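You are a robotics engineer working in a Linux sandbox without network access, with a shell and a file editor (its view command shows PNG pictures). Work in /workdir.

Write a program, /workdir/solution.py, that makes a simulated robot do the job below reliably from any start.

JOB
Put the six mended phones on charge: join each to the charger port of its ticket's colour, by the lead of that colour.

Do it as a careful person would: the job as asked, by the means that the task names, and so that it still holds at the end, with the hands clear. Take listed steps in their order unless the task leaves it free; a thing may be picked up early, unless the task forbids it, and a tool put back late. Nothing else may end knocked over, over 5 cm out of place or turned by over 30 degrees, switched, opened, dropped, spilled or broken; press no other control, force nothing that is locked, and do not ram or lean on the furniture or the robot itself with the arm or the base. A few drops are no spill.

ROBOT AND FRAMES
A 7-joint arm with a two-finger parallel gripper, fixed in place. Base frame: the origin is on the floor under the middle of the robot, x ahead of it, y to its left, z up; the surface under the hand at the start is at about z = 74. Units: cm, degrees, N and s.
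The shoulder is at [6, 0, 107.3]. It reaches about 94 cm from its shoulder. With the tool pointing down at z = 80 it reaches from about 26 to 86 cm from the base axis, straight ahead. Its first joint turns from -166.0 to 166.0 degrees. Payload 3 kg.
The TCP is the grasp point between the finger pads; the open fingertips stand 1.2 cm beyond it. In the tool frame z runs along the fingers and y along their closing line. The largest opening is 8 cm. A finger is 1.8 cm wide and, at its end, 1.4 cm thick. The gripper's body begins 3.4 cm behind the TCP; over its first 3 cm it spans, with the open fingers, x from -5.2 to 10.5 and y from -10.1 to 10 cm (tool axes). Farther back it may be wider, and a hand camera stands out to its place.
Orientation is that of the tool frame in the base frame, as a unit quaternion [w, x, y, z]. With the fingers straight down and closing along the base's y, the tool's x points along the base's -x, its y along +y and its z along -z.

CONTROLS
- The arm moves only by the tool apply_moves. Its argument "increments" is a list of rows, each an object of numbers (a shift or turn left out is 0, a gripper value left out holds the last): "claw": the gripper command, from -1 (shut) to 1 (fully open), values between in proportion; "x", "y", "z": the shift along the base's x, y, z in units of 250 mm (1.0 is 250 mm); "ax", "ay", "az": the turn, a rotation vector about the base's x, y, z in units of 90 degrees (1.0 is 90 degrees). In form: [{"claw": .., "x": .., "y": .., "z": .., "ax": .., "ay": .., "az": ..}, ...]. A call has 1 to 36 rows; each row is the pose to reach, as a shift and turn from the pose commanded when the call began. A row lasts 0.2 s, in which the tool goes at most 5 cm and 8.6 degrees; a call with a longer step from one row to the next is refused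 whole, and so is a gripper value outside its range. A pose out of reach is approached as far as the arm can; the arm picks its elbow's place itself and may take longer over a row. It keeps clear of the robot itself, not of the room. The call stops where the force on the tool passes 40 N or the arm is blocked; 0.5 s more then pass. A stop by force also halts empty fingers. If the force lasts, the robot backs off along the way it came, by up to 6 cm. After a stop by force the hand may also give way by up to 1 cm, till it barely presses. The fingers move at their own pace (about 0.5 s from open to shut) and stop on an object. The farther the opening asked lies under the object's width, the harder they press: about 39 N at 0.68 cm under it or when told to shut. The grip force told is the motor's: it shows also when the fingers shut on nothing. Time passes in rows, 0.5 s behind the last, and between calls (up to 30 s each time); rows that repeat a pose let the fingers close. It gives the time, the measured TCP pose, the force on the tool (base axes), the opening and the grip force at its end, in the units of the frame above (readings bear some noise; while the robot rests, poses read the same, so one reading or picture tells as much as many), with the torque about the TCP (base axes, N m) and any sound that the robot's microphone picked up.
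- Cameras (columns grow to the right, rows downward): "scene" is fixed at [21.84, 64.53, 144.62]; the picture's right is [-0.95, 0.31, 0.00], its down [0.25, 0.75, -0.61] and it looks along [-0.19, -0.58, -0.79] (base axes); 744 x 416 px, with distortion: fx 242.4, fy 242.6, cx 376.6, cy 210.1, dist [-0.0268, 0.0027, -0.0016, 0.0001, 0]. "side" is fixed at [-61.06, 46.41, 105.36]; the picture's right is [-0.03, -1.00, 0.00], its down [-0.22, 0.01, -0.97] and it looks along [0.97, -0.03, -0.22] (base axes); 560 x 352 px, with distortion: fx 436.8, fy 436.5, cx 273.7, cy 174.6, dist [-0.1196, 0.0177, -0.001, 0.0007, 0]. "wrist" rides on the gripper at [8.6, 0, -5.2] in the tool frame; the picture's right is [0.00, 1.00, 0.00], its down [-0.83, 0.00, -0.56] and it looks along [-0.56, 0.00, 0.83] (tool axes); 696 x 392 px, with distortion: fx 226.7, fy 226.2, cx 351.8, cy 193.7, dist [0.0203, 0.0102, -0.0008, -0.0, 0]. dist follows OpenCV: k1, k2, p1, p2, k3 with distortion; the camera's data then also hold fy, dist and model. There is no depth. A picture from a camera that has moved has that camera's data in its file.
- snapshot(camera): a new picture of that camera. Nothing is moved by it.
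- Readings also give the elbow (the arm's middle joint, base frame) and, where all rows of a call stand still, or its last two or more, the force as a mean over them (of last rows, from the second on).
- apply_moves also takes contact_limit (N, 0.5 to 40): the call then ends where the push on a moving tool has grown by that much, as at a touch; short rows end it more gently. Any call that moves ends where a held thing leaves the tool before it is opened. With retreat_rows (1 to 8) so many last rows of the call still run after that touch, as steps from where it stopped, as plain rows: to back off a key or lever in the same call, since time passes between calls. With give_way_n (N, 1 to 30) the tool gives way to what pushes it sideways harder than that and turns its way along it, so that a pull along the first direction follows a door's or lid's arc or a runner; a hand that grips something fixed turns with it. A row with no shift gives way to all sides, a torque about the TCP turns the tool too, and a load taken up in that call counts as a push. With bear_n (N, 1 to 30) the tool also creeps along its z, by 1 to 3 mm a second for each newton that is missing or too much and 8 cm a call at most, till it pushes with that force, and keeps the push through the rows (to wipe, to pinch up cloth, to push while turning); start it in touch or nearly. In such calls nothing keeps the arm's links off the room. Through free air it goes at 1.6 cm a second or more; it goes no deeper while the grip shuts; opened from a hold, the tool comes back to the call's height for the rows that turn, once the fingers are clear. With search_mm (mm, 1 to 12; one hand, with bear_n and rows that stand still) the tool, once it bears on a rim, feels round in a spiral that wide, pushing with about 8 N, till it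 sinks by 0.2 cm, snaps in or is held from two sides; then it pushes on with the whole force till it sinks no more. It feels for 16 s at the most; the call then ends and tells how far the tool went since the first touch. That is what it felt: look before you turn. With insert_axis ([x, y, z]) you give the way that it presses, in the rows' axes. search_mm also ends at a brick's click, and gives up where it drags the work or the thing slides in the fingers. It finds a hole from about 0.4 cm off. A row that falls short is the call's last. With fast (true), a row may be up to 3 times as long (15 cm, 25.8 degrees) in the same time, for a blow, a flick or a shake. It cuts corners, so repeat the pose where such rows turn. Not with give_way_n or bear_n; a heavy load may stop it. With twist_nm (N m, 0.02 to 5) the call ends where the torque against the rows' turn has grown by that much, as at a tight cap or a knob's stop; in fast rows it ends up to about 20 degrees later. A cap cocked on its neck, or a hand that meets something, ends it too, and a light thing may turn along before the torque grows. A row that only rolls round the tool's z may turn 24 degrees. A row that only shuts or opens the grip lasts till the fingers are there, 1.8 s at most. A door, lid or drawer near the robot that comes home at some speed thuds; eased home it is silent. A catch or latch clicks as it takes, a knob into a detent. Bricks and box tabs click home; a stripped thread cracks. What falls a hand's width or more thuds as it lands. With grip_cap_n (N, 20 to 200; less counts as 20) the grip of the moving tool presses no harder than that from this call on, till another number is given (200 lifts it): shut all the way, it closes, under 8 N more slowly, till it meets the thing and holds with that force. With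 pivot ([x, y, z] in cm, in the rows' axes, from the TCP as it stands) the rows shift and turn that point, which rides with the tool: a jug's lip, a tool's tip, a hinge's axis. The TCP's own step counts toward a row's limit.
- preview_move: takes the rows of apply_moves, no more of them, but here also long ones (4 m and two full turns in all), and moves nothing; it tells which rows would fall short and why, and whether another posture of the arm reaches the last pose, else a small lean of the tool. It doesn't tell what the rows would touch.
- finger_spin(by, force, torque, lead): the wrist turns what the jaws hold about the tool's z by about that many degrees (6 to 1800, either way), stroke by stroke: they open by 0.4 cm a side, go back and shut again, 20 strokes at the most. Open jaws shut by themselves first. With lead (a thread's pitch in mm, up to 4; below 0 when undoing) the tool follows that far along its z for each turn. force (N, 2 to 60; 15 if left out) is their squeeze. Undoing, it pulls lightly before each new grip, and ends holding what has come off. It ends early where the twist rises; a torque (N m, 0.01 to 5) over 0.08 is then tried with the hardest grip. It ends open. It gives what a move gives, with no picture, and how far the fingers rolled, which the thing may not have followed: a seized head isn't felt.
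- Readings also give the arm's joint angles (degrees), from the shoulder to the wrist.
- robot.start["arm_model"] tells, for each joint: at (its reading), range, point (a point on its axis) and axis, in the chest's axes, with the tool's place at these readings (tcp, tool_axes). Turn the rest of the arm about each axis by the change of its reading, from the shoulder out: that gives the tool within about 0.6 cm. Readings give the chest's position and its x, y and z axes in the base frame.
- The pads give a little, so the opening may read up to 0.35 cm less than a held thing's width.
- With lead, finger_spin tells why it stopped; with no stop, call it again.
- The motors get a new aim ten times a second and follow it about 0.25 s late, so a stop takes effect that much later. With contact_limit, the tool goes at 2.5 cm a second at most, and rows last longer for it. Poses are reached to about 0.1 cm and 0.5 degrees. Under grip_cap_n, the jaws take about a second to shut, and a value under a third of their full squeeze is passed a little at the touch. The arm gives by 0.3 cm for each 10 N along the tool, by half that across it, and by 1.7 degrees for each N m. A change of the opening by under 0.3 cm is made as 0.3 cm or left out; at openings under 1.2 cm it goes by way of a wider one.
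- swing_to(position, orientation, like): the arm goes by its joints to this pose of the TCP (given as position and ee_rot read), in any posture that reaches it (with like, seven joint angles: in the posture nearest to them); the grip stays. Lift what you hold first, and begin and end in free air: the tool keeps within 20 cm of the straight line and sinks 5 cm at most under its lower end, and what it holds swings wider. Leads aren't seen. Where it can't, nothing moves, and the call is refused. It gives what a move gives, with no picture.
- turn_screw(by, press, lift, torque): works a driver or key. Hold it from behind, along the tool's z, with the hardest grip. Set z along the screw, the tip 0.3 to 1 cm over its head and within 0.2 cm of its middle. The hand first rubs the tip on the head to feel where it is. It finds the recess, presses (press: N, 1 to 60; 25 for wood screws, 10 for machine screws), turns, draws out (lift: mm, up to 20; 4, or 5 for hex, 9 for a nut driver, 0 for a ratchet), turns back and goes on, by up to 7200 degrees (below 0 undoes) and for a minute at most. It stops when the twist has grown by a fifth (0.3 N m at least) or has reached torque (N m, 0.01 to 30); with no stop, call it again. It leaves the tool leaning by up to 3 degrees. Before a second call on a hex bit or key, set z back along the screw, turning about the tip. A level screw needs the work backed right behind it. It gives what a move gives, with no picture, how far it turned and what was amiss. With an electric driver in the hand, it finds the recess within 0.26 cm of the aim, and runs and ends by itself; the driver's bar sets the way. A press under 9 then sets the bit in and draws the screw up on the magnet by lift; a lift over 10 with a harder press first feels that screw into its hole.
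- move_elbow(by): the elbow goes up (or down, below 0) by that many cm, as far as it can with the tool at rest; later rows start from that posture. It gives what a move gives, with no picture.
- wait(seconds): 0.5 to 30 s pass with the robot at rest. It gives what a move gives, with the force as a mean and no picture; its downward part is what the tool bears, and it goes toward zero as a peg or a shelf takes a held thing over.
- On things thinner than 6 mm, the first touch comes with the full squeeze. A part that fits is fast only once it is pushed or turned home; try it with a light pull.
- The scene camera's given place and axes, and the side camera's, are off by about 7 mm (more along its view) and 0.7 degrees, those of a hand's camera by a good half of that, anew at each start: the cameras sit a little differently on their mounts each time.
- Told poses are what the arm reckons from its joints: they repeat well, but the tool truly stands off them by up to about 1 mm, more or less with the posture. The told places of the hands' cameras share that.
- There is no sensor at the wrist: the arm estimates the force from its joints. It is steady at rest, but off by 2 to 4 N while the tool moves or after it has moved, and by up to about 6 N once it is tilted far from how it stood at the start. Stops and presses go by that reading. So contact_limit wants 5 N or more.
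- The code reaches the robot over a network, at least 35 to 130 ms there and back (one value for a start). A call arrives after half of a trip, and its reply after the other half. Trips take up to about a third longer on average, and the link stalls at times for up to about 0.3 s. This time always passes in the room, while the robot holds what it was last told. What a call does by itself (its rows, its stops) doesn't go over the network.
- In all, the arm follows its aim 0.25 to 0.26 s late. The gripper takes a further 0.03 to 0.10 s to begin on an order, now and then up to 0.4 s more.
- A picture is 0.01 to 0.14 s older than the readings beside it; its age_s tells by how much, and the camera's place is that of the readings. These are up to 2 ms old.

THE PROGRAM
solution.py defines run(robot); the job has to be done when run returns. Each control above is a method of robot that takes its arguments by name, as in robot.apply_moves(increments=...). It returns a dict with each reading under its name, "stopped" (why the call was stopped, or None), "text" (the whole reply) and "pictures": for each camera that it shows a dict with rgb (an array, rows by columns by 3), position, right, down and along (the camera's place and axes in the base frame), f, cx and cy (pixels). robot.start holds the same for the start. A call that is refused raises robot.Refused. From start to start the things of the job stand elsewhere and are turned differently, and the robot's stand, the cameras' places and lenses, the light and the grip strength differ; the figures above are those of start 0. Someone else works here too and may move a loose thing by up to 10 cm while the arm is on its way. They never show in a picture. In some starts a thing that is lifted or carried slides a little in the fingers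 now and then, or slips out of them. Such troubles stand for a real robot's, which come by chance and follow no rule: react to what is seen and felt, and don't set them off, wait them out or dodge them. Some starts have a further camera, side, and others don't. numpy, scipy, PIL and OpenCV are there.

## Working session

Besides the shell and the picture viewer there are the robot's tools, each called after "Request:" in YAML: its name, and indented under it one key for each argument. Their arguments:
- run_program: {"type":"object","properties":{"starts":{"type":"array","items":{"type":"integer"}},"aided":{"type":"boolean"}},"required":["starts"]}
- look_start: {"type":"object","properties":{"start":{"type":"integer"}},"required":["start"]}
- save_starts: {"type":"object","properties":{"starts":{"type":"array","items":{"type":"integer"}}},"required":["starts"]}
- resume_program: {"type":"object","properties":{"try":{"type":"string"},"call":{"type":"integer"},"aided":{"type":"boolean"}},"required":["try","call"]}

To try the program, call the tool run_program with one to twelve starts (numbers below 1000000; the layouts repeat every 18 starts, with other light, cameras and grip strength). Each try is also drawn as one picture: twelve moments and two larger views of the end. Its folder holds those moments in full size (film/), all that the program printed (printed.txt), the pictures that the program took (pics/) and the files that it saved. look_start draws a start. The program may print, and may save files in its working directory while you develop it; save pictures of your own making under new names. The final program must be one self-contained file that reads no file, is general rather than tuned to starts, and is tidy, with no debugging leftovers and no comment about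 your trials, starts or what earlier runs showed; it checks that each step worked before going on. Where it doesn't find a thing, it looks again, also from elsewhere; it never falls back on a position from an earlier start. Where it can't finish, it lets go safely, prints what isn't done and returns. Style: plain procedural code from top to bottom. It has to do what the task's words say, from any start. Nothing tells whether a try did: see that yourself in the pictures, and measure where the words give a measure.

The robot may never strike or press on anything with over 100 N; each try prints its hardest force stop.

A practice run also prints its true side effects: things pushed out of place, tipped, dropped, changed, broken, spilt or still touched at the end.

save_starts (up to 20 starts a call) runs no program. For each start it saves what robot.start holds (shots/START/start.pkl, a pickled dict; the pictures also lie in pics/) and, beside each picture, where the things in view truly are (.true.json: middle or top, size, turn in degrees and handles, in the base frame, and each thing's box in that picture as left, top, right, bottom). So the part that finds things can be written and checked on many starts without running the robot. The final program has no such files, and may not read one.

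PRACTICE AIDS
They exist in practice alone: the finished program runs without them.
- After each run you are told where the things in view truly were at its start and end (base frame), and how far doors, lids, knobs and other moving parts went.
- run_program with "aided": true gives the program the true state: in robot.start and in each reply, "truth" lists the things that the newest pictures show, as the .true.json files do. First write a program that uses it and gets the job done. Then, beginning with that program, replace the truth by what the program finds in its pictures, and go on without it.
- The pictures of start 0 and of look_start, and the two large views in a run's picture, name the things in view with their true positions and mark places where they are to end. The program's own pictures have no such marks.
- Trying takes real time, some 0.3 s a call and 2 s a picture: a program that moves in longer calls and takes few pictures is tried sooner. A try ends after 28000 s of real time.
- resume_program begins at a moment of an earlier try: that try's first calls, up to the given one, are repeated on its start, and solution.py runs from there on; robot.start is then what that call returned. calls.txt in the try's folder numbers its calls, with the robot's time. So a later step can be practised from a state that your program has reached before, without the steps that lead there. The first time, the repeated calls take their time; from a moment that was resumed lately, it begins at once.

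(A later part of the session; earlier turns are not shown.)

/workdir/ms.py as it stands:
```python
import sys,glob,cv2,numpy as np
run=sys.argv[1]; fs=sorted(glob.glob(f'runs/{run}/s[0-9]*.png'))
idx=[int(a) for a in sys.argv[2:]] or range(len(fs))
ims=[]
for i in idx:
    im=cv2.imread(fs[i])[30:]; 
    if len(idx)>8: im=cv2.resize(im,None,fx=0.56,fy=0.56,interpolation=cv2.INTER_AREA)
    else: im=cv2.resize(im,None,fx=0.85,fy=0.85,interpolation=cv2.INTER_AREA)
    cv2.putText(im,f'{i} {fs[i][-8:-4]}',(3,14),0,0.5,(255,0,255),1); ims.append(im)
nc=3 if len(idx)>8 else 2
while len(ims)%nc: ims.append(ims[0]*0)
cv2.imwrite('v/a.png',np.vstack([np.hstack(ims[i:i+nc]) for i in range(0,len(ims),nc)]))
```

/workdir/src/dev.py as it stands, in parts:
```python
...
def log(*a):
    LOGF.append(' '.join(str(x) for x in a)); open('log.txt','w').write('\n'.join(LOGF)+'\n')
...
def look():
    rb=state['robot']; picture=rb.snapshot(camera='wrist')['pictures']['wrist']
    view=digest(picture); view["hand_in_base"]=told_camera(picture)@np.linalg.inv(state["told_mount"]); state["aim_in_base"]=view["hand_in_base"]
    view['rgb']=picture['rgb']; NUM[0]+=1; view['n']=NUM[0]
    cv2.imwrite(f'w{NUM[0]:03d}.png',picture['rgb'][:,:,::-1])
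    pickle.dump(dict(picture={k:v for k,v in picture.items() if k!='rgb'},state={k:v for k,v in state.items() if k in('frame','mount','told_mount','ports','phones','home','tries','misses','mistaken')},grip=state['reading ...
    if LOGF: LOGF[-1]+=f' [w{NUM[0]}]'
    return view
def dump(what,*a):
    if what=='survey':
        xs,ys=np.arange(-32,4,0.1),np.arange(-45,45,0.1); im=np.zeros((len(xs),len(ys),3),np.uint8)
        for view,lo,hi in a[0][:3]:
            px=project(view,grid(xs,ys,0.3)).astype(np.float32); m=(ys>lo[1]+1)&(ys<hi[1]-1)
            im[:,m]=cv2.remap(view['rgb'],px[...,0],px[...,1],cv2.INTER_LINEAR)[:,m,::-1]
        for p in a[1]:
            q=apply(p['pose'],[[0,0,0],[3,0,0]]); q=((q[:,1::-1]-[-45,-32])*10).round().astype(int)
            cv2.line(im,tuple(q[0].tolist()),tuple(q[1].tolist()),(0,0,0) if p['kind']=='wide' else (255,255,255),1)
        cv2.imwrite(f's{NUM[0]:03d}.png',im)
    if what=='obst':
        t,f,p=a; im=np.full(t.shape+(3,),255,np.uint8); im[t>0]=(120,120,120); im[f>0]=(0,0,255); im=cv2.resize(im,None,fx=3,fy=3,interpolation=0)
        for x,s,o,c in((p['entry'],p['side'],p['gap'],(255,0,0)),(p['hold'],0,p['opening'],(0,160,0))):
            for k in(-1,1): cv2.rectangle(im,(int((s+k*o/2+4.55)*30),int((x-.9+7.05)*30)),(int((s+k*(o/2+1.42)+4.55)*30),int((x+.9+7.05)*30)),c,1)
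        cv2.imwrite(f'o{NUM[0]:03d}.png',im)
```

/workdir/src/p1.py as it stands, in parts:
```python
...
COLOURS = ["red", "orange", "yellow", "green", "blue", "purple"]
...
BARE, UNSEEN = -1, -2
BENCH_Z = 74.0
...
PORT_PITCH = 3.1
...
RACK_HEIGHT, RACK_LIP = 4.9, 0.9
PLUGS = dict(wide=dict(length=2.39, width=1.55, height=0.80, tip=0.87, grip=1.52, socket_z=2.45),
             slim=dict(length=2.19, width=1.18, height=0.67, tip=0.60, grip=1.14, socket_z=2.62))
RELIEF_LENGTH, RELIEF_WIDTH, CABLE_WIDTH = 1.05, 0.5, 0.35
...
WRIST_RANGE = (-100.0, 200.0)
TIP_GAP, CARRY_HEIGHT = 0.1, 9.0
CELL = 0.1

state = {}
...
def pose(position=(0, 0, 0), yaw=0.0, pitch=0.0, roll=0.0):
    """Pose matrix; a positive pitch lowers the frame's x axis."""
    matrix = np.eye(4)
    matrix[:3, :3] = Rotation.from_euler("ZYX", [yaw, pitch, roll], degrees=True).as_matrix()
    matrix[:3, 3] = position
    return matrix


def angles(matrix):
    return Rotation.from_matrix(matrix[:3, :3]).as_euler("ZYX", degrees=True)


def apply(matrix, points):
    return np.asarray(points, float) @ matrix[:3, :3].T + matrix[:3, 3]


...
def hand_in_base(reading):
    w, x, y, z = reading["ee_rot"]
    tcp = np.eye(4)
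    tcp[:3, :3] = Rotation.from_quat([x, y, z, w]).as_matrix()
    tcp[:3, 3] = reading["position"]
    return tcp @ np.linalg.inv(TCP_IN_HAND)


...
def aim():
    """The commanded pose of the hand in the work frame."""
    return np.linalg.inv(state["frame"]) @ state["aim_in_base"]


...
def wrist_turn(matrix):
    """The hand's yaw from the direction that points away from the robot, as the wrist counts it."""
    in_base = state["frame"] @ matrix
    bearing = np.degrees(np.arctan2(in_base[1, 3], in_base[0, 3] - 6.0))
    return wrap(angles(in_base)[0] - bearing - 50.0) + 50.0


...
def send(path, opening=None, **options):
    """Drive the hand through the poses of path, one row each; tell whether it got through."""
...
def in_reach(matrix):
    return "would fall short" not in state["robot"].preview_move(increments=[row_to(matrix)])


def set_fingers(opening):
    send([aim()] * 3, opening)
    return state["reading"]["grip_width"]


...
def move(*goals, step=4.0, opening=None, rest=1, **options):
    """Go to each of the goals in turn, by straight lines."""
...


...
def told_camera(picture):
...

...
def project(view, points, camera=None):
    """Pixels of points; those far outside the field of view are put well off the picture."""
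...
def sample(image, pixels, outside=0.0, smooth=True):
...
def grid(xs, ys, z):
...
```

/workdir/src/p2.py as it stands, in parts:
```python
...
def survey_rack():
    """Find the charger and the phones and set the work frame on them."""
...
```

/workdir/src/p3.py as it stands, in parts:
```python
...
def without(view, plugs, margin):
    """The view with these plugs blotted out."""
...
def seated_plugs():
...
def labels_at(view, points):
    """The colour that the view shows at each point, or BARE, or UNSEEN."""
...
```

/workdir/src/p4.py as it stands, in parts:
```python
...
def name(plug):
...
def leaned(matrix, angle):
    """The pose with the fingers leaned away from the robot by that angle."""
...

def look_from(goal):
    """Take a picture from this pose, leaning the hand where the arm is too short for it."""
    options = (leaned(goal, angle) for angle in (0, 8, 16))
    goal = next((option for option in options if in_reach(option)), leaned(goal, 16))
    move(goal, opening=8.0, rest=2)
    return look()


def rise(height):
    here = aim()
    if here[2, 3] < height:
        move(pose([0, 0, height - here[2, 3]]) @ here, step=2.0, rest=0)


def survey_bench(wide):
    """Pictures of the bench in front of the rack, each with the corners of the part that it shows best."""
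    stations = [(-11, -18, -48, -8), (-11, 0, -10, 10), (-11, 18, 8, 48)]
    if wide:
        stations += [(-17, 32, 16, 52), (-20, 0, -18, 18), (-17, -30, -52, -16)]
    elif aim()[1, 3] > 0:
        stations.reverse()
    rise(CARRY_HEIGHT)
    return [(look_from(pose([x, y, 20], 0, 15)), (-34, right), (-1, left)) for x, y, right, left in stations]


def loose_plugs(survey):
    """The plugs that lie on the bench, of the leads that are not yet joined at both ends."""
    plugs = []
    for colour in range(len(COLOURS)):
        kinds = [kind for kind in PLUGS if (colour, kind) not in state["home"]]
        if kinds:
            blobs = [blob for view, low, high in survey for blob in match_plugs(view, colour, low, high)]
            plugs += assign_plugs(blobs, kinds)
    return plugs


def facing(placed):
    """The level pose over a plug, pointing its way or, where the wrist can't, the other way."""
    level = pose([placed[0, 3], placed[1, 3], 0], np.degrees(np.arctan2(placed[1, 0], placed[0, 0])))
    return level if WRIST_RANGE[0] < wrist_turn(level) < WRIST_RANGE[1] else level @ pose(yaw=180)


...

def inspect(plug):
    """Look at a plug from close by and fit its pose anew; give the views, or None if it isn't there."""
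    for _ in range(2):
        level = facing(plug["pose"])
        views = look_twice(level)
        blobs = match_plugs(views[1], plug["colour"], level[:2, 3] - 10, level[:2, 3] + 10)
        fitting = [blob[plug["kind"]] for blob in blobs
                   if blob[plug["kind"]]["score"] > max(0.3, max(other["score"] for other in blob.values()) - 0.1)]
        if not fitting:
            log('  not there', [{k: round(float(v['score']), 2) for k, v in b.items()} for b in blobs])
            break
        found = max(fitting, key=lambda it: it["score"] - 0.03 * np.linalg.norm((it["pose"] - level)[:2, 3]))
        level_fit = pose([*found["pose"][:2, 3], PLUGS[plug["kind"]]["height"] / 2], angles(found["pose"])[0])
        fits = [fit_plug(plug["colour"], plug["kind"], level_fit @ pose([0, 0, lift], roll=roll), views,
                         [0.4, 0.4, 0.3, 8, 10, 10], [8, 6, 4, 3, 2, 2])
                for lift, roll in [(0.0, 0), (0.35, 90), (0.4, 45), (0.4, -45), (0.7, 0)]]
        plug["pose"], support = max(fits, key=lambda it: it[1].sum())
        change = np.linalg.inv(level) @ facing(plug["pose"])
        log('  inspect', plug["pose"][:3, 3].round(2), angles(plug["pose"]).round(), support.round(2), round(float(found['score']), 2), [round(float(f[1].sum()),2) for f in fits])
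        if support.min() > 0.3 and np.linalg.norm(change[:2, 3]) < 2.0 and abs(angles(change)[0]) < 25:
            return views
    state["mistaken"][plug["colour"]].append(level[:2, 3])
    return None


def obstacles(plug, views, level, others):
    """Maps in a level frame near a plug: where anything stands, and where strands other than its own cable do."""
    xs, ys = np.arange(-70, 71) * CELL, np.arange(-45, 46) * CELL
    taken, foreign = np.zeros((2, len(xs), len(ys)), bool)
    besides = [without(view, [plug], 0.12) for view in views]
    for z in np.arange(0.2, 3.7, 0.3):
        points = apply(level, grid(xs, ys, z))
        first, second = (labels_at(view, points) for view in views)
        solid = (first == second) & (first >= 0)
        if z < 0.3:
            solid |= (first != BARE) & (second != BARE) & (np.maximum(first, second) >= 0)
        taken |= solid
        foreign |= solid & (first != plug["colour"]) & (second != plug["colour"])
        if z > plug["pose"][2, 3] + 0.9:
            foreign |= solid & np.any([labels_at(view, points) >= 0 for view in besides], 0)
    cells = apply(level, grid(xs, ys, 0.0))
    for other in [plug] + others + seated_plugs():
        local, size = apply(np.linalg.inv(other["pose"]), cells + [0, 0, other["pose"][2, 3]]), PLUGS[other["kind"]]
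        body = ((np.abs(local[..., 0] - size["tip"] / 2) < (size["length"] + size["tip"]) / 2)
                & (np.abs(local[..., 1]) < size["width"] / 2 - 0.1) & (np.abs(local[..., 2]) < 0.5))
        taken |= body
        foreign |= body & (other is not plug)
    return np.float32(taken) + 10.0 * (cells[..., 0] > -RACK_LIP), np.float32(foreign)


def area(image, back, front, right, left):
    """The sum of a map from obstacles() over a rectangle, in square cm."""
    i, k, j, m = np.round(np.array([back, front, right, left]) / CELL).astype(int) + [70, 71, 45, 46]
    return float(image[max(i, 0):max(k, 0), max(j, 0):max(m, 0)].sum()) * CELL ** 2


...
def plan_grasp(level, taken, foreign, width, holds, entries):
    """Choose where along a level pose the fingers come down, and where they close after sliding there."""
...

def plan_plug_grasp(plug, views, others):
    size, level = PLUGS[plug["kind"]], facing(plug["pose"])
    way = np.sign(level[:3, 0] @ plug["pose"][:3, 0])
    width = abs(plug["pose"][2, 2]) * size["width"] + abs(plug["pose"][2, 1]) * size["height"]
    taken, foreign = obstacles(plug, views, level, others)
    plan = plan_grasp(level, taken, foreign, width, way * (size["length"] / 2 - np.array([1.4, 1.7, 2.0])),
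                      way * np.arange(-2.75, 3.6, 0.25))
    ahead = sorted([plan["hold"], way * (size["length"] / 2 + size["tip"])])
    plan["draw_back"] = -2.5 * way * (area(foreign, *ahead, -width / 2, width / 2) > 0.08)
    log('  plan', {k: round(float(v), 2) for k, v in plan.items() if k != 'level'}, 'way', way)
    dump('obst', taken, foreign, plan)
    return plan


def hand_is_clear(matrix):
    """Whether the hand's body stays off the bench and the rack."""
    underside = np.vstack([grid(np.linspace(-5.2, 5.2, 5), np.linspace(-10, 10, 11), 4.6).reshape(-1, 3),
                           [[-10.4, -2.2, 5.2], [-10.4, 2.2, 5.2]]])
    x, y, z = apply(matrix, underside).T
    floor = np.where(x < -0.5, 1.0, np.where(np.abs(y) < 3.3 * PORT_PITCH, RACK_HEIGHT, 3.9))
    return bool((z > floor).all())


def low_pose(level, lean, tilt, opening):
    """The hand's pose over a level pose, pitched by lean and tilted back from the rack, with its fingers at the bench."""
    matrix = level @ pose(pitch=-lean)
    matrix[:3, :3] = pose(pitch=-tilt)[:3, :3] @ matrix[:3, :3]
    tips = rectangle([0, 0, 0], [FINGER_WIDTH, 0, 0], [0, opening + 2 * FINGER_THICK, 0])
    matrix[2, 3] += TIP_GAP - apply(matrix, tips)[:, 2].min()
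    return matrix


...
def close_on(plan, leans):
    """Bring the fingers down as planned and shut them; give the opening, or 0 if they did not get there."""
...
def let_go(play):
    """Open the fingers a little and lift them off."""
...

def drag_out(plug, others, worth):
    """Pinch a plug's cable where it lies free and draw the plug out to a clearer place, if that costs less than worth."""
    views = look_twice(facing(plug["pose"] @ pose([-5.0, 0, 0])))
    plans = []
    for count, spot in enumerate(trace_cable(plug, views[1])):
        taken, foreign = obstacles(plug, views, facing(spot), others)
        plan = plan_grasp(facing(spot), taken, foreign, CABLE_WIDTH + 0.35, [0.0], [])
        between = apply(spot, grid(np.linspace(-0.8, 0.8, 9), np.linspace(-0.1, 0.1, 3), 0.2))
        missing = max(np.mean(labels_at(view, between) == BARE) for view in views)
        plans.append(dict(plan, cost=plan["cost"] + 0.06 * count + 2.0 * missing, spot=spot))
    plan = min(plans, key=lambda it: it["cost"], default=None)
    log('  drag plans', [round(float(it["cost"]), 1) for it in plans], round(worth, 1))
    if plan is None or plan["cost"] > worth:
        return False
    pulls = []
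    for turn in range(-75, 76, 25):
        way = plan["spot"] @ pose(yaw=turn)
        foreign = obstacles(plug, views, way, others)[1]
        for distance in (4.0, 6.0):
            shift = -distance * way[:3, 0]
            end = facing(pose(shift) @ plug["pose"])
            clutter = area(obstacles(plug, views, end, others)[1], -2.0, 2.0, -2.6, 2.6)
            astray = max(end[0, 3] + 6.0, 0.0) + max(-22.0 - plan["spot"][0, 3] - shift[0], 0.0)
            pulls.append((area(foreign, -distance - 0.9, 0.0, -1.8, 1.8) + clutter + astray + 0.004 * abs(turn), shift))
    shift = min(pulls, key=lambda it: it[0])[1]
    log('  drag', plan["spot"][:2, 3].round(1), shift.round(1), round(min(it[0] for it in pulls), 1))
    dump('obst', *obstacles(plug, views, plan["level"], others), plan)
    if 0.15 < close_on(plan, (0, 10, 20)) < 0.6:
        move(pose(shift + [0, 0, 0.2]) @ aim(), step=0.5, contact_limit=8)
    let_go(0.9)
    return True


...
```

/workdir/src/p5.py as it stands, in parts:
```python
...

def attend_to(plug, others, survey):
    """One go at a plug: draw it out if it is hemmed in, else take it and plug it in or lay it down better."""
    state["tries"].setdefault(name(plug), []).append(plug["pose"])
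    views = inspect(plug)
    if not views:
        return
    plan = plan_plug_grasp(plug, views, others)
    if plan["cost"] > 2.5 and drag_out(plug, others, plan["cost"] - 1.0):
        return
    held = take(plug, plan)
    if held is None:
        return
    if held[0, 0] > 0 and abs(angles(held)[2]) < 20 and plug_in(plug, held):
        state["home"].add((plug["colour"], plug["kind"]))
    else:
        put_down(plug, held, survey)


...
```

View /workdir/v/a.png

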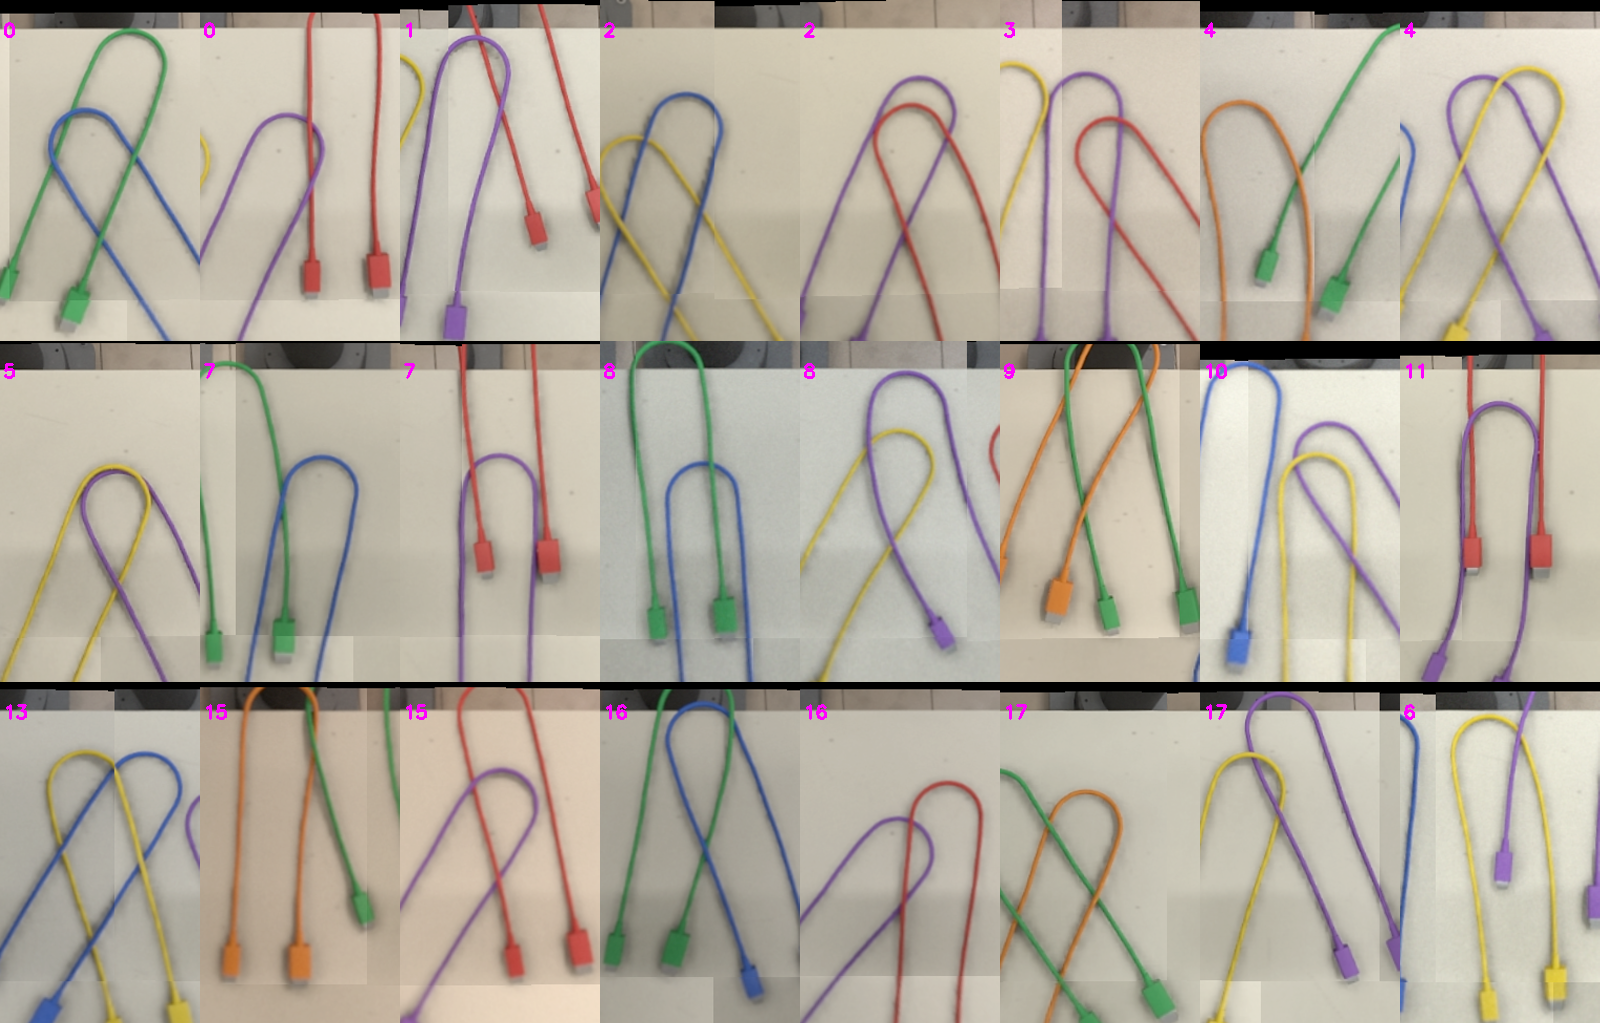

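```bash
cd /workdir && cat > src/ex1.py <<'EOF'

def snap(tag):
    for cam in ('scene','side'):
        try: cv2.imwrite(f'x{tag}_{cam}.png', state['robot'].snapshot(camera=cam)['pictures'][cam]['rgb'][:,:,::-1])
        except Exception as e: pass

def apex_of(colour, views, axis):
    P = grid(np.arange(-42,-10,0.1), np.arange(-48,45,0.1), 0.2)
    m = np.any([labels_at(v,P)==colour for v in views],0)
    m = cv2.morphologyEx(m.astype(np.uint8), cv2.MORPH_OPEN, np.ones((2,2)))>0
    q = P[m]; d = q@axis; far = q[d<d.min()+0.8]
    c = far.mean(0); return c + axis*(d.min()+0.2-c@axis)

def relay(colour, y, tilt_max, height, tag):
    survey = survey_bench(False); plugs = loose_plugs(survey); dump('survey', survey, plugs)
    mine = [p for p in plugs if p['colour']==colour]
    axis = sum(p['pose'][:3,0] for p in mine); axis[2]=0; axis/=np.linalg.norm(axis)
    mid = np.mean([p['pose'][:3,3] for p in mine],0); yaw = np.degrees(np.arctan2(axis[1],axis[0]))
    a = mid - 21*axis
    v = look_from(pose([a[0],a[1],0],yaw)@pose([3,0,9],0,10))
    a = apex_of(colour,[v],axis); a[2]=0; log('apex',a.round(1),yaw,np.linalg.norm(a-mid))
    lead = pose(a,yaw)
    side = min((90,-90), key=lambda t: abs(wrist_turn(lead@pose(yaw=t))-50))
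    g = pose([0,0,0.1],side)
    move(lead@pose([0,0,6])@g, lead@pose([0,0,3])@g, opening=1.6, rest=2)
    move(lead@g, step=0.5, contact_limit=7); log('grip',set_fingers(0))
    def at(base,h,fwd): return base@pose([fwd,0,h],0,min(tilt_max,np.degrees(np.arcsin(min(h/21,1)))))@g
    def go(ps):
        path=[aim()]
        for p in ps:
            d=np.linalg.inv(path[-1])@p; rv=Rotation.from_matrix(d[:3,:3]).as_rotvec(degrees=True); n=int(max(1,np.ceil(np.linalg.norm(d[:3,3])/1.5),np.ceil(np.linalg.norm(rv)/4))); s=path[-1]
            for i in range(1,n+1):
                m=s.copy(); m[:3,:3]=s[:3,:3]@Rotation.from_rotvec(rv*i/n,degrees=True).as_matrix(); m[:3,3]=s[:3,3]+(p[:3,3]-s[:3,3])*i/n; path.append(m)
        return send(path[1:]+path[-1:]*2)
    for k,h in enumerate((height/3,2*height/3,height)):
        go([at(lead,h-height/6,0),at(lead,h,0)]); snap(f'{tag}{k}')
    new = pose([-29,y,0],0)
    go([at(new,height,0)]); snap(f'{tag}3')
    go([at(new,h,0) for h in np.linspace(height,0.1,7)]); snap(f'{tag}4')
    let_go(1.2)

def run(robot):
    state.update(robot=robot, reading=robot.start, frame=pose([0, 0, BENCH_Z]), aim_in_base=hand_in_base(robot.start),
                 home=set(), tries={}, misses=[], mistaken=[[] for _ in COLOURS])
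    state["told_mount"] = np.linalg.inv(hand_in_base(robot.start)) @ told_camera(robot.start["pictures"]["wrist"])
    state["mount"] = state["told_mount"]
    survey_rack()
    relay(1,-38,0,24,'a')
    relay(0,36,45,24,'b')
    survey = survey_bench(False)
    dump('survey', survey, loose_plugs(survey))
EOF
cat src/p1.py src/p2.py src/p3.py src/p4.py src/p5.py src/dev.py src/ex1.py > solution.py; ls shots/3/pics
```

```text
000_scene.json
000_scene.png
000_scene.true.json
000_side.json
000_side.png
000_side.true.json
000_wrist.json
000_wrist.png
000_wrist.true.json
```

Request:
run_program:
  starts: [3]

```text
start 3: the program ran to its end; ended at 143 s after 97 calls; force stops 0; side effects: none; picture: runs/012_start3/film.png
truly, at the start (base frame, cm): yellow lead middle [12.6, 51.3, 74.2]; wide yellow plug middle [22.6, 59.4, 74.4], turned -59.0 degrees; slim yellow plug middle [24.0, 54.8, 74.3], turned -63.0 degrees; red lead middle [5.8, 63.0, 74.3]; wide red plug middle [5.7, 75.5, 74.4], turned -11.0 degrees; slim red plug middle [10.7, 74.4, 74.3], turned -12.0 degrees; green lead middle [34.5, 25.6, 74.2]; wide green plug middle [37.4, 37.6, 74.4], turned -26.0 degrees; slim green plug middle [42.1, 35.4, 74.3], turned -26.0 degrees; purple lead middle [8.3, 57.1, 74.3]; wide purple plug middle [15.5, 67.2, 74.4], turned -44.0 degrees; slim purple plug middle [19.0, 63.4, 74.3], turned -48.0 degrees; orange lead middle [42.9, 23.6, 74.2]; wide orange plug middle [47.9, 35.0, 74.4], turned -36.0 degrees; slim orange plug middle [52.1, 31.9, 74.3], turned -36.0 degrees; blue lead middle [20.4, 47.2, 74.2]
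truly, at the end (base frame, cm): yellow lead middle [12.7, 51.1, 74.2]; wide yellow plug middle [22.6, 59.4, 74.4], turned -59.0 degrees; slim yellow plug middle [24.0, 54.8, 74.3], turned -63.0 degrees; red lead middle [19.5, 64.0, 74.9]; wide red plug middle [26.3, 61.5, 74.9], turned 63.0 degrees; slim red plug middle [11.4, 61.8, 74.7], turned -120.0 degrees; green lead middle [34.4, 25.7, 74.2]; wide green plug middle [37.4, 37.6, 74.4], turned -26.0 degrees; slim green plug middle [42.1, 35.5, 74.3], turned -31.0 degrees; purple lead middle [8.1, 56.5, 74.2]; wide purple plug middle [14.5, 66.7, 74.4], turned -46.0 degrees; slim purple plug middle [19.4, 62.9, 74.3], turned -47.0 degrees; orange lead middle [34.2, 50.5, 75.7]; wide orange plug middle [30.7, 37.8, 74.8], turned -125.0 degrees; slim orange plug middle [26.7, 47.7, 75.0], turned 159.0 degrees; blue lead middle [20.4, 47.3, 74.2]
```

```bash
cd /workdir && cat runs/012_start3/log.txt; python view.py v/b.png 0.55 5 runs/012_start3/x{a,b}{0,1,2,3,4}_side.png; python view.py v/c.png 0.55 5 c=0,116,560,416 runs/012_start3/x{a,b}{0,1,2,3,4}_scene.png;  python ms.py 012_start3 1 2; cat > stack.py <<'EOF'
import cv2,numpy as np,sys
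L=[cv2.imread(f'v/{a}.png') for a in sys.argv[1:]];w=max(x.shape[1] for x in L)
cv2.imwrite('v/a.png',np.vstack([np.pad(x,((0,0),(0,w-x.shape[1]),(0,0))) for x in L]))
EOF
python stack.py b c a
```

```text
support [0.93 0.95 0.93 0.94 0.94] [-8.96 -0.07  6.27] [ 23.6  -23.62  32.23  15.01 -32.21 -14.98] [w12] [w13] [w14] [w15]
apex [-28.4 -30.1   0. ] 9.999999999999998 21.215959256284247
grip 0.17 [w16] [w17] [w18] [w19]
apex [-25.2  20.5   0. ] 35.0 21.157740827113418
  STOP stopped in row 7: the force on the tool changed by as much as was asked; the commanded pose now lies on the row's line, as far along as the tool got [-25.04  20.53   0.38] [-25.25  20.46   0.1 ] [-0.7 -1.3  1.8]
grip 0.22
```

View /workdir/v/a.png

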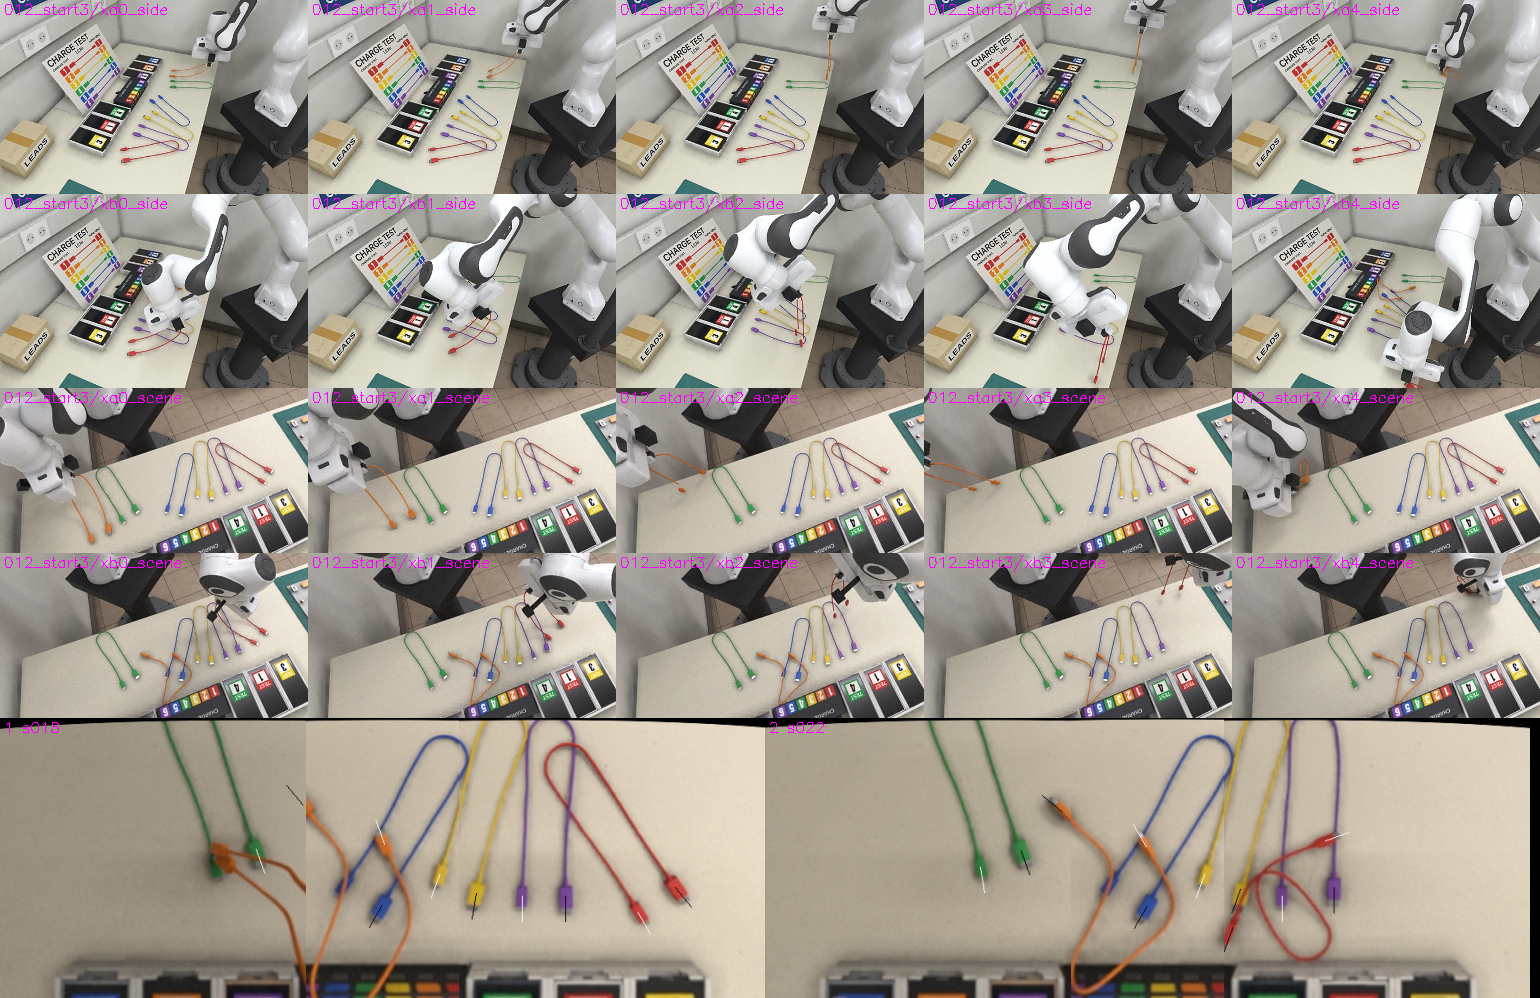

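```bash
cd /workdir && cp -r src old/src_009 && python - <<'EOF'
p=open('src/p1.py').read()
p=p.replace('''CELL = 0.1
''','''BEND_TO_PLUG, HANG_HEIGHT = 21.2, 30.0
CELL = 0.1
''')
open('src/p1.py','w').write(p)

p=open('src/p4.py').read()
a=p.index('def look_from(goal)'); b=p.index('def rise(height)')
p=p[:a]+'''def reachable(goal):
    """The pose, leaned where the arm would not reach it otherwise."""
    return next((option for option in (leaned(goal, angle) for angle in (0, 8, -8, 16, -16, 24, -24))
                 if in_reach(option)), goal)


def look_from(goal):
    move(reachable(goal), opening=8.0, rest=2)
    return look()


'''+p[b:]
a=p.index('def survey_bench(wide)'); b=p.index('def loose_plugs(survey)')
p=p[:a]+'''def survey_bench(shift=0.0):
    """Pictures of the bench in front of the rack, each with the corners of the part that it shows best."""
    stations = [-35.0, -11.7, 11.7, 35.0]
    rise(CARRY_HEIGHT)
    return [(look_from(pose([-17.0 - shift, y + 6.0 + shift, 19.0], 90, 20)), (-36, y + shift - 13), (-1, y + shift + 13))
            for y in (stations if aim()[1, 3] < 6 else stations[::-1])]


def find_edge(survey):
    """How far from the rack the bench ends, by the strongest step in brightness along its front."""
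    xs = np.arange(-45.0, -24.0, 0.2)
    grey = np.hstack([sample(view["grey"], project(view, grid(xs, np.arange(low[1] + 3, high[1] - 3, 0.3), 0.0)))
                      for view, low, high in survey])
    return xs[np.abs(grey[4:] - grey[:-4]).clip(0, 0.2).mean(1).argmax() + 2]


'''+p[b:]
a=p.index('def facing(placed)'); b=p.index('def inspect(plug)')
p=p[:a]+'''def wrist_allows(matrix):
    return WRIST_RANGE[0] < wrist_turn(matrix) < WRIST_RANGE[1]


def facing(placed):
    """The level pose under a pose, pointing its way or, where the wrist can't, the other way."""
    level = pose([placed[0, 3], placed[1, 3], 0], np.degrees(np.arctan2(placed[1, 0], placed[0, 0])))
    return level if wrist_allows(level) else level @ pose(yaw=180)


def look_twice(level):
    """Two close pictures of a level pose on the bench: one from the side, one from behind."""
    def inside(goal):
        return pose([0, max(0.0, state["wall"] + 1.0 - apply(goal, hand_outline())[:, 1].min()), 0]) @ goal

    sides = [level @ pose(yaw=turn) @ pose([1.5, 0, 7.5]) for turn in (-50, 50)]
    sides = [side for side in sides if wrist_allows(side) and abs(wrist_turn(side) - wrist_turn(level)) < 90]
    side = min(sides, key=lambda option: abs(apply(option, [-10, 0, 0])[1]))
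    return [look_from(inside(side)), look_from(inside(level @ pose([1.5, 0, 7.0])))]


'''+p[b:]
a=p.index('def obstacles('); b=p.index('def area(')
p=p[:a]+'''def obstacles(colour, views, level, plugs, target=None):
    """Maps in a level frame: where anything stands, and where anything does that must not get between the fingers."""
    xs, ys = np.arange(-70, 71) * CELL, np.arange(-45, 46) * CELL
    taken, foreign = np.zeros((2, len(xs), len(ys)), bool)
    besides = [without(view, [target], 0.12) for view in views] if target else views
    for z in np.arange(0.2, 3.7, 0.3):
        points = apply(level, grid(xs, ys, z))
        first, second = (labels_at(view, points) for view in views)
        solid = (first == second) & (first >= 0)
        if z < 0.3:
            solid |= (first != BARE) & (second != BARE) & (np.maximum(first, second) >= 0)
        taken |= solid
        foreign |= solid & (first != colour) & (second != colour)
        if target and z > target["pose"][2, 3] + 0.9:
            foreign |= solid & np.any([labels_at(view, points) >= 0 for view in besides], 0)
    cells = apply(level, grid(xs, ys, 0.0))
    for plug in plugs + seated_plugs():
        local, size = apply(np.linalg.inv(plug["pose"]), cells + [0, 0, plug["pose"][2, 3]]), PLUGS[plug["kind"]]
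        body = ((np.abs(local[..., 0] - size["tip"] / 2) < (size["length"] + size["tip"]) / 2)
                & (np.abs(local[..., 1]) < size["width"] / 2 - 0.1) & (np.abs(local[..., 2]) < 0.5))
        taken |= body
        foreign |= body & (plug is not target)
    return np.float32(taken) + 10.0 * (cells[..., 0] > -RACK_LIP), np.float32(foreign)


'''+p[b:]
p=p.replace('obstacles(plug, views, level, others)','obstacles(plug["colour"], views, level, plugs, plug)')
p=p.replace('obstacles(plug, views, facing(spot), others)','obstacles(plug["colour"], views, facing(spot), plugs, plug)')
p=p.replace('obstacles(plug, views, way, others)','obstacles(plug["colour"], views, way, plugs, plug)')
p=p.replace('obstacles(plug, views, end, others)','obstacles(plug["colour"], views, end, plugs, plug)')
p=p.replace('obstacles(plug, views, plan["level"], others)','obstacles(plug["colour"], views, plan["level"], plugs, plug)')
p=p.replace('def plan_plug_grasp(plug, views, others)','def plan_plug_grasp(plug, views, plugs)').replace('def drag_out(plug, others, worth)','def drag_out(plug, plugs, worth)')
a=p.index('def hand_is_clear('); b=p.index('def low_pose(')
p=p[:a]+'''def hand_outline():
    """Points of the underside of the hand's body and of its camera."""
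    return np.vstack([grid(np.linspace(-5.2, 5.2, 5), np.linspace(-10, 10, 11), 4.6).reshape(-1, 3),
                      [[-10.5, -2.2, 5.2], [-10.5, 2.2, 5.2], [-10.5, 0, 9.0], [5.2, -10, 11], [5.2, 10, 11]]])


def hand_is_clear(matrix):
    """Whether the hand's body stays off the bench, the rack and the wall."""
    x, y, z = apply(matrix, hand_outline()).T
    floor = np.where(x < -0.5, 1.0, np.where(np.abs(y) < 3.3 * PORT_PITCH, RACK_HEIGHT, 3.9))
    return bool((z > floor).all() and (y > state["wall"]).all())


'''+p[b:]
p=p.replace('''        plug["pose"], support = max(fits, key=lambda it: it[1].sum())''','''        plug["pose"], support = max(fits, key=lambda it: it[1].sum() + 0.15 * (it is fits[0]))''')
open('src/p4.py','w').write(p)

open('src/p6.py','w').write('''# ---------------------------------------------------------------- laying the leads out

def lead_cells(colour, view, low, high):
    """The points of the bench between the corners low and high that the view shows covered by a lead."""
    points = grid(np.arange(max(low[0], state["edge"] + 0.2), high[0], CELL), np.arange(low[1], high[1], CELL), 0.2)
    own = cv2.morphologyEx(np.uint8(labels_at(view, points) == colour), cv2.MORPH_OPEN, np.ones((2, 2)), anchor=(0, 0))
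    _, parts, stats, _ = cv2.connectedComponentsWithStats(own)
    return points[(parts > 0) & (stats[parts, 4] * CELL ** 2 > 0.4)]


def find_bend(cells, front):
    """The middle of the cells that lie farthest from the lead's plugs."""
    distance = np.linalg.norm(cells - front, axis=1)
    far = cells[distance > distance.max() - 0.6]
    far = far[np.linalg.norm(far - cells[distance.argmax()], axis=1) < 3.0]
    return far.mean(0)


def cable_spots(cells, centre, radius):
    """Level poses along the cable that covers these cells, within radius of centre."""
    spots, left = [], cells[np.linalg.norm(cells - centre, axis=1) < radius]
    while len(left):
        seed = left[np.linalg.norm(left - centre, axis=1).argmin()]
        near = cells[np.linalg.norm(cells - seed, axis=1) < 0.8]
        along = np.linalg.svd(near - near.mean(0), full_matrices=False)[2][0]
        spots.append(pose([*near.mean(0)[:2], 0], np.degrees(np.arctan2(along[1], along[0]))))
        left = left[np.linalg.norm(left - seed, axis=1) > 0.6]
    return spots


def lay_out(colour, y, side, survey, plugs):
    """Lift a lead by its bend, out of the others, and lay it straight at y with its wide plug on that side."""
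    cells = np.vstack([lead_cells(colour, *part) for part in survey])
    ends = {plug["kind"]: plug["pose"][:3, 3] for plug in plugs if plug["colour"] == colour}
    front = np.mean(list(ends.values()), 0) if ends else cells[cells[:, 0].argmax()]
    bend = find_bend(cells, front)
    lead = pose([*bend[:2], 0], np.degrees(np.arctan2(front[1] - bend[1], front[0] - bend[0])))
    to_wide = lead[:3, 1] * (np.sign(lead[:3, 1] @ (ends["wide"] - ends["slim"])) if len(ends) == 2 else 1.0)
    overhangs = bend[0] < state["edge"] + 1.0 and np.linalg.norm(front - bend) < BEND_TO_PLUG - 2.0
    views = look_twice(facing(lead @ pose(yaw=0 if overhangs else -90 if bend[1] < -30 else 90)))
    cells = lead_cells(colour, views[1], bend - 8, bend + 8)
    if not len(cells):
        return
    bend = find_bend(cells, front)
    plans = []
    for spot, turn in itertools.product(cable_spots(cells, bend, 8.0 if overhangs else 4.0), (0, 180)):
        level = spot @ pose(yaw=turn)
        laid = pose([state["edge"] + 3.0, y, 0], 90.0 * side * np.sign(level[:3, 0] @ to_wide))
        if wrist_allows(level) and any(hand_is_clear(low_pose(level, lean, 0, 1.6)) for lean in PINCH_LEANS):
            plan = plan_grasp(level, *obstacles(colour, views, level, plugs), CABLE_WIDTH + 0.2, [0.0], [])
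            plan["cost"] += 0.3 * np.linalg.norm(spot[:3, 3] - bend) + 0.002 * abs(wrist_turn(level) - wrist_turn(aim()))
            plan["cost"] += 10.0 * (not overhangs and not wrist_allows(laid))
            plans.append(dict(plan, laid=facing(laid)))
    if not plans:
        return
    plan = min(plans, key=lambda it: it["cost"])
    log('  lay', COLOURS[colour], 'bend', bend[:2].round(1), round(float(np.linalg.norm(front - bend)), 1), 'over', overhangs, 'spot', plan["level"][:2, 3].round(1), angles(plan["level"])[0].round(), round(plan["cost"], 1), 'to', y, angles(plan["laid"])[0].round())
    dump('obst', *obstacles(colour, views, plan["level"], plugs), plan)
    if 0.1 < close_on(plan, PINCH_LEANS) < 0.45:
        state["misses"].pop()
        if overhangs:
            ahead = min(BEND_TO_PLUG + 3.0 - np.linalg.norm(front - bend), -4.0 - front[0])
            move(pose(lead[:3, 0] * ahead + [0, 0, 0.3]) @ aim(), step=0.8, contact_limit=8)
        else:
            hang_and_lay(plan["laid"])
    let_go(1.0)


def hang_and_lay(laid):
    """Lift the pinched lead till it hangs free, then lower it on an arc, plugs first, to end with the hand at laid."""
    start = aim()
    upright = pose([start[0, 3], max(start[1, 3], state["wall"] + 12.0), 15.0], angles(start)[0])
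    high = pose([max(-18.0 - upright[0, 3], 0.0), 0, HANG_HEIGHT - 15.0]) @ upright
    if not move(reachable(upright), reachable(high), step=1.0, contact_limit=8):
        return
    arc = [pose([(BEND_TO_PLUG + 2.5) * np.cos(angle), 0, TIP_GAP + (BEND_TO_PLUG + 3.5) * np.sin(angle)]) @ laid
           for angle in np.radians(np.arange(0, 91, 10))]
    arc = [pose([laid[0, 3] + (BEND_TO_PLUG + 2.5) * np.sin(angle), laid[1, 3], 0.2 + (BEND_TO_PLUG + 3.5) * np.cos(np.pi / 2 - angle)]) for angle in ()]
    top = BEND_TO_PLUG + 3.5
    arc = [pose([(top - 1.0) * (1 - np.sin(angle)), 0, 0.2 + top * np.cos(angle)]) @ laid
           for angle in np.radians(np.arange(0, 91, 10))]
    move(reachable(pose([0, 0, HANG_HEIGHT - top]) @ arc[0]), step=1.6, rest=3)
    move(*[reachable(goal) for goal in arc], step=1.3)


''')
p=open('src/p6.py').read()
a=p.index('    arc = [pose([(BEND_TO_PLUG + 2.5) * np.cos'); b=p.index('    top = BEND_TO_PLUG + 3.5')
p=p[:a]+p[b:]
open('src/p6.py','w').write(p)
p=open('src/p1.py').read()
p=p.replace('''CELL = 0.1
''','''PINCH_LEANS = (0, 12, -12, 24, -24, 36, -36)
CELL = 0.1
''')
open('src/p1.py','w').write(p)
p=open('src/p5.py').read()
p=p.replace('def attend_to(plug, others, survey)','def attend_to(plug, plugs, survey)').replace('views, others)','views, plugs)').replace('drag_out(plug, others,','drag_out(plug, plugs,')
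open('src/p5.py','w').write(p)
p=open('src/dev.py').read()
p=p.replace("np.arange(-32,4,0.1),np.arange(-45,45,0.1)","np.arange(-38,3,0.1),np.arange(-48,48,0.1)").replace("a[0][:3]","a[0]").replace("[-45,-32]","[-48,-38]").replace("'mistaken')","'mistaken','edge','wall')")
open('src/dev.py','w').write(p)
EOF
sed -i 's/im=cv2.imread(fs\[i\])\[30:\]; /im=cv2.imread(fs[i])/; s/fx=0.56,fy=0.56/fx=0.53,fy=0.53/; s/fx=0.85,fy=0.85/fx=0.78,fy=0.78/' ms.py
cat > src/ex1.py <<'EOF'

def snap(tag):
    for cam in ('scene','side'):
        try: cv2.imwrite(f'x{tag}_{cam}.png', state['robot'].snapshot(camera=cam)['pictures'][cam]['rgb'][:,:,::-1])
        except Exception as e: pass
def sv():
    survey = survey_bench(); plugs = loose_plugs(survey); dump('survey', survey, plugs); return survey, plugs
def run(robot):
    state.update(robot=robot, reading=robot.start, frame=pose([0, 0, BENCH_Z]), aim_in_base=hand_in_base(robot.start),
                 home=set(), tries={}, misses=[], mistaken=[[] for _ in COLOURS], wall=-46.0)
    state["told_mount"] = np.linalg.inv(hand_in_base(robot.start)) @ told_camera(robot.start["pictures"]["wrist"])
    state["mount"] = state["told_mount"]
    survey_rack()
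    survey, plugs = sv(); state['edge']=find_edge(survey); log('edge',state['edge'])
    lay_out(1,-35,-1,survey,plugs); survey, plugs = sv()
    lay_out(0,35,1,survey,plugs); survey, plugs = sv()
    lay_out(5,23,1,survey,plugs); survey, plugs = sv()
    for kind in ('slim','wide'):
        p=[p for p in plugs if p['colour']==1 and p['kind']==kind][0]; log(0,name(p),'of',len(plugs), p["pose"][:3, 3].round(1), angles(p["pose"]).round(), 't')
        attend_to(p,plugs,survey); survey, plugs = sv()
EOF
cat src/p1.py src/p2.py src/p3.py src/p4.py src/p6.py src/p5.py src/dev.py src/ex1.py > solution.py; python -c "import solution"
```

```text
(no output)
```

Request:
run_program:
  starts: [3]

```text
start 3: the program ran to its end; ended at 317 s after 204 calls; force stops 0; side effects: none; picture: runs/013_start3/film.png
truly, at the start (base frame, cm): yellow lead middle [12.6, 51.3, 74.2]; wide yellow plug middle [22.6, 59.4, 74.4], turned -59.0 degrees; slim yellow plug middle [24.0, 54.8, 74.3], turned -63.0 degrees; red lead middle [5.8, 63.0, 74.3]; wide red plug middle [5.7, 75.5, 74.4], turned -11.0 degrees; slim red plug middle [10.7, 74.4, 74.3], turned -12.0 degrees; green lead middle [34.5, 25.6, 74.2]; wide green plug middle [37.4, 37.6, 74.4], turned -26.0 degrees; slim green plug middle [42.1, 35.4, 74.3], turned -26.0 degrees; purple lead middle [8.3, 57.1, 74.3]; wide purple plug middle [15.5, 67.2, 74.4], turned -44.0 degrees; slim purple plug middle [19.0, 63.4, 74.3], turned -48.0 degrees; orange lead middle [42.9, 23.6, 74.2]; wide orange plug middle [47.9, 35.0, 74.4], turned -36.0 degrees; slim orange plug middle [52.1, 31.9, 74.3], turned -36.0 degrees; blue lead middle [20.4, 47.2, 74.2]
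truly, at the end (base frame, cm): yellow lead middle [12.7, 51.1, 74.2]; wide yellow plug middle [22.6, 59.4, 74.4], turned -59.0 degrees; slim yellow plug middle [24.0, 54.8, 74.3], turned -62.0 degrees; red lead middle [7.6, 61.9, 74.2]; wide red plug middle [6.4, 74.4, 74.4], turned -3.0 degrees; slim red plug middle [10.3, 73.5, 74.3], turned -1.0 degrees; green lead middle [34.5, 25.6, 74.2]; wide green plug middle [37.4, 37.6, 74.4], turned -26.0 degrees; slim green plug middle [42.1, 35.4, 74.3], turned -26.0 degrees; purple lead middle [5.1, 57.6, 74.4]; wide purple plug middle [12.7, 69.0, 74.5], turned -56.0 degrees; slim purple plug middle [16.6, 60.5, 74.4], turned -41.0 degrees; orange lead middle [44.2, 27.4, 74.9]; wide orange plug middle [57.2, 24.2, 74.4], turned 106.0 degrees; slim orange plug middle [52.2, 40.0, 76.6], turned 135.0 degrees; blue lead middle [20.5, 47.1, 74.2]
```

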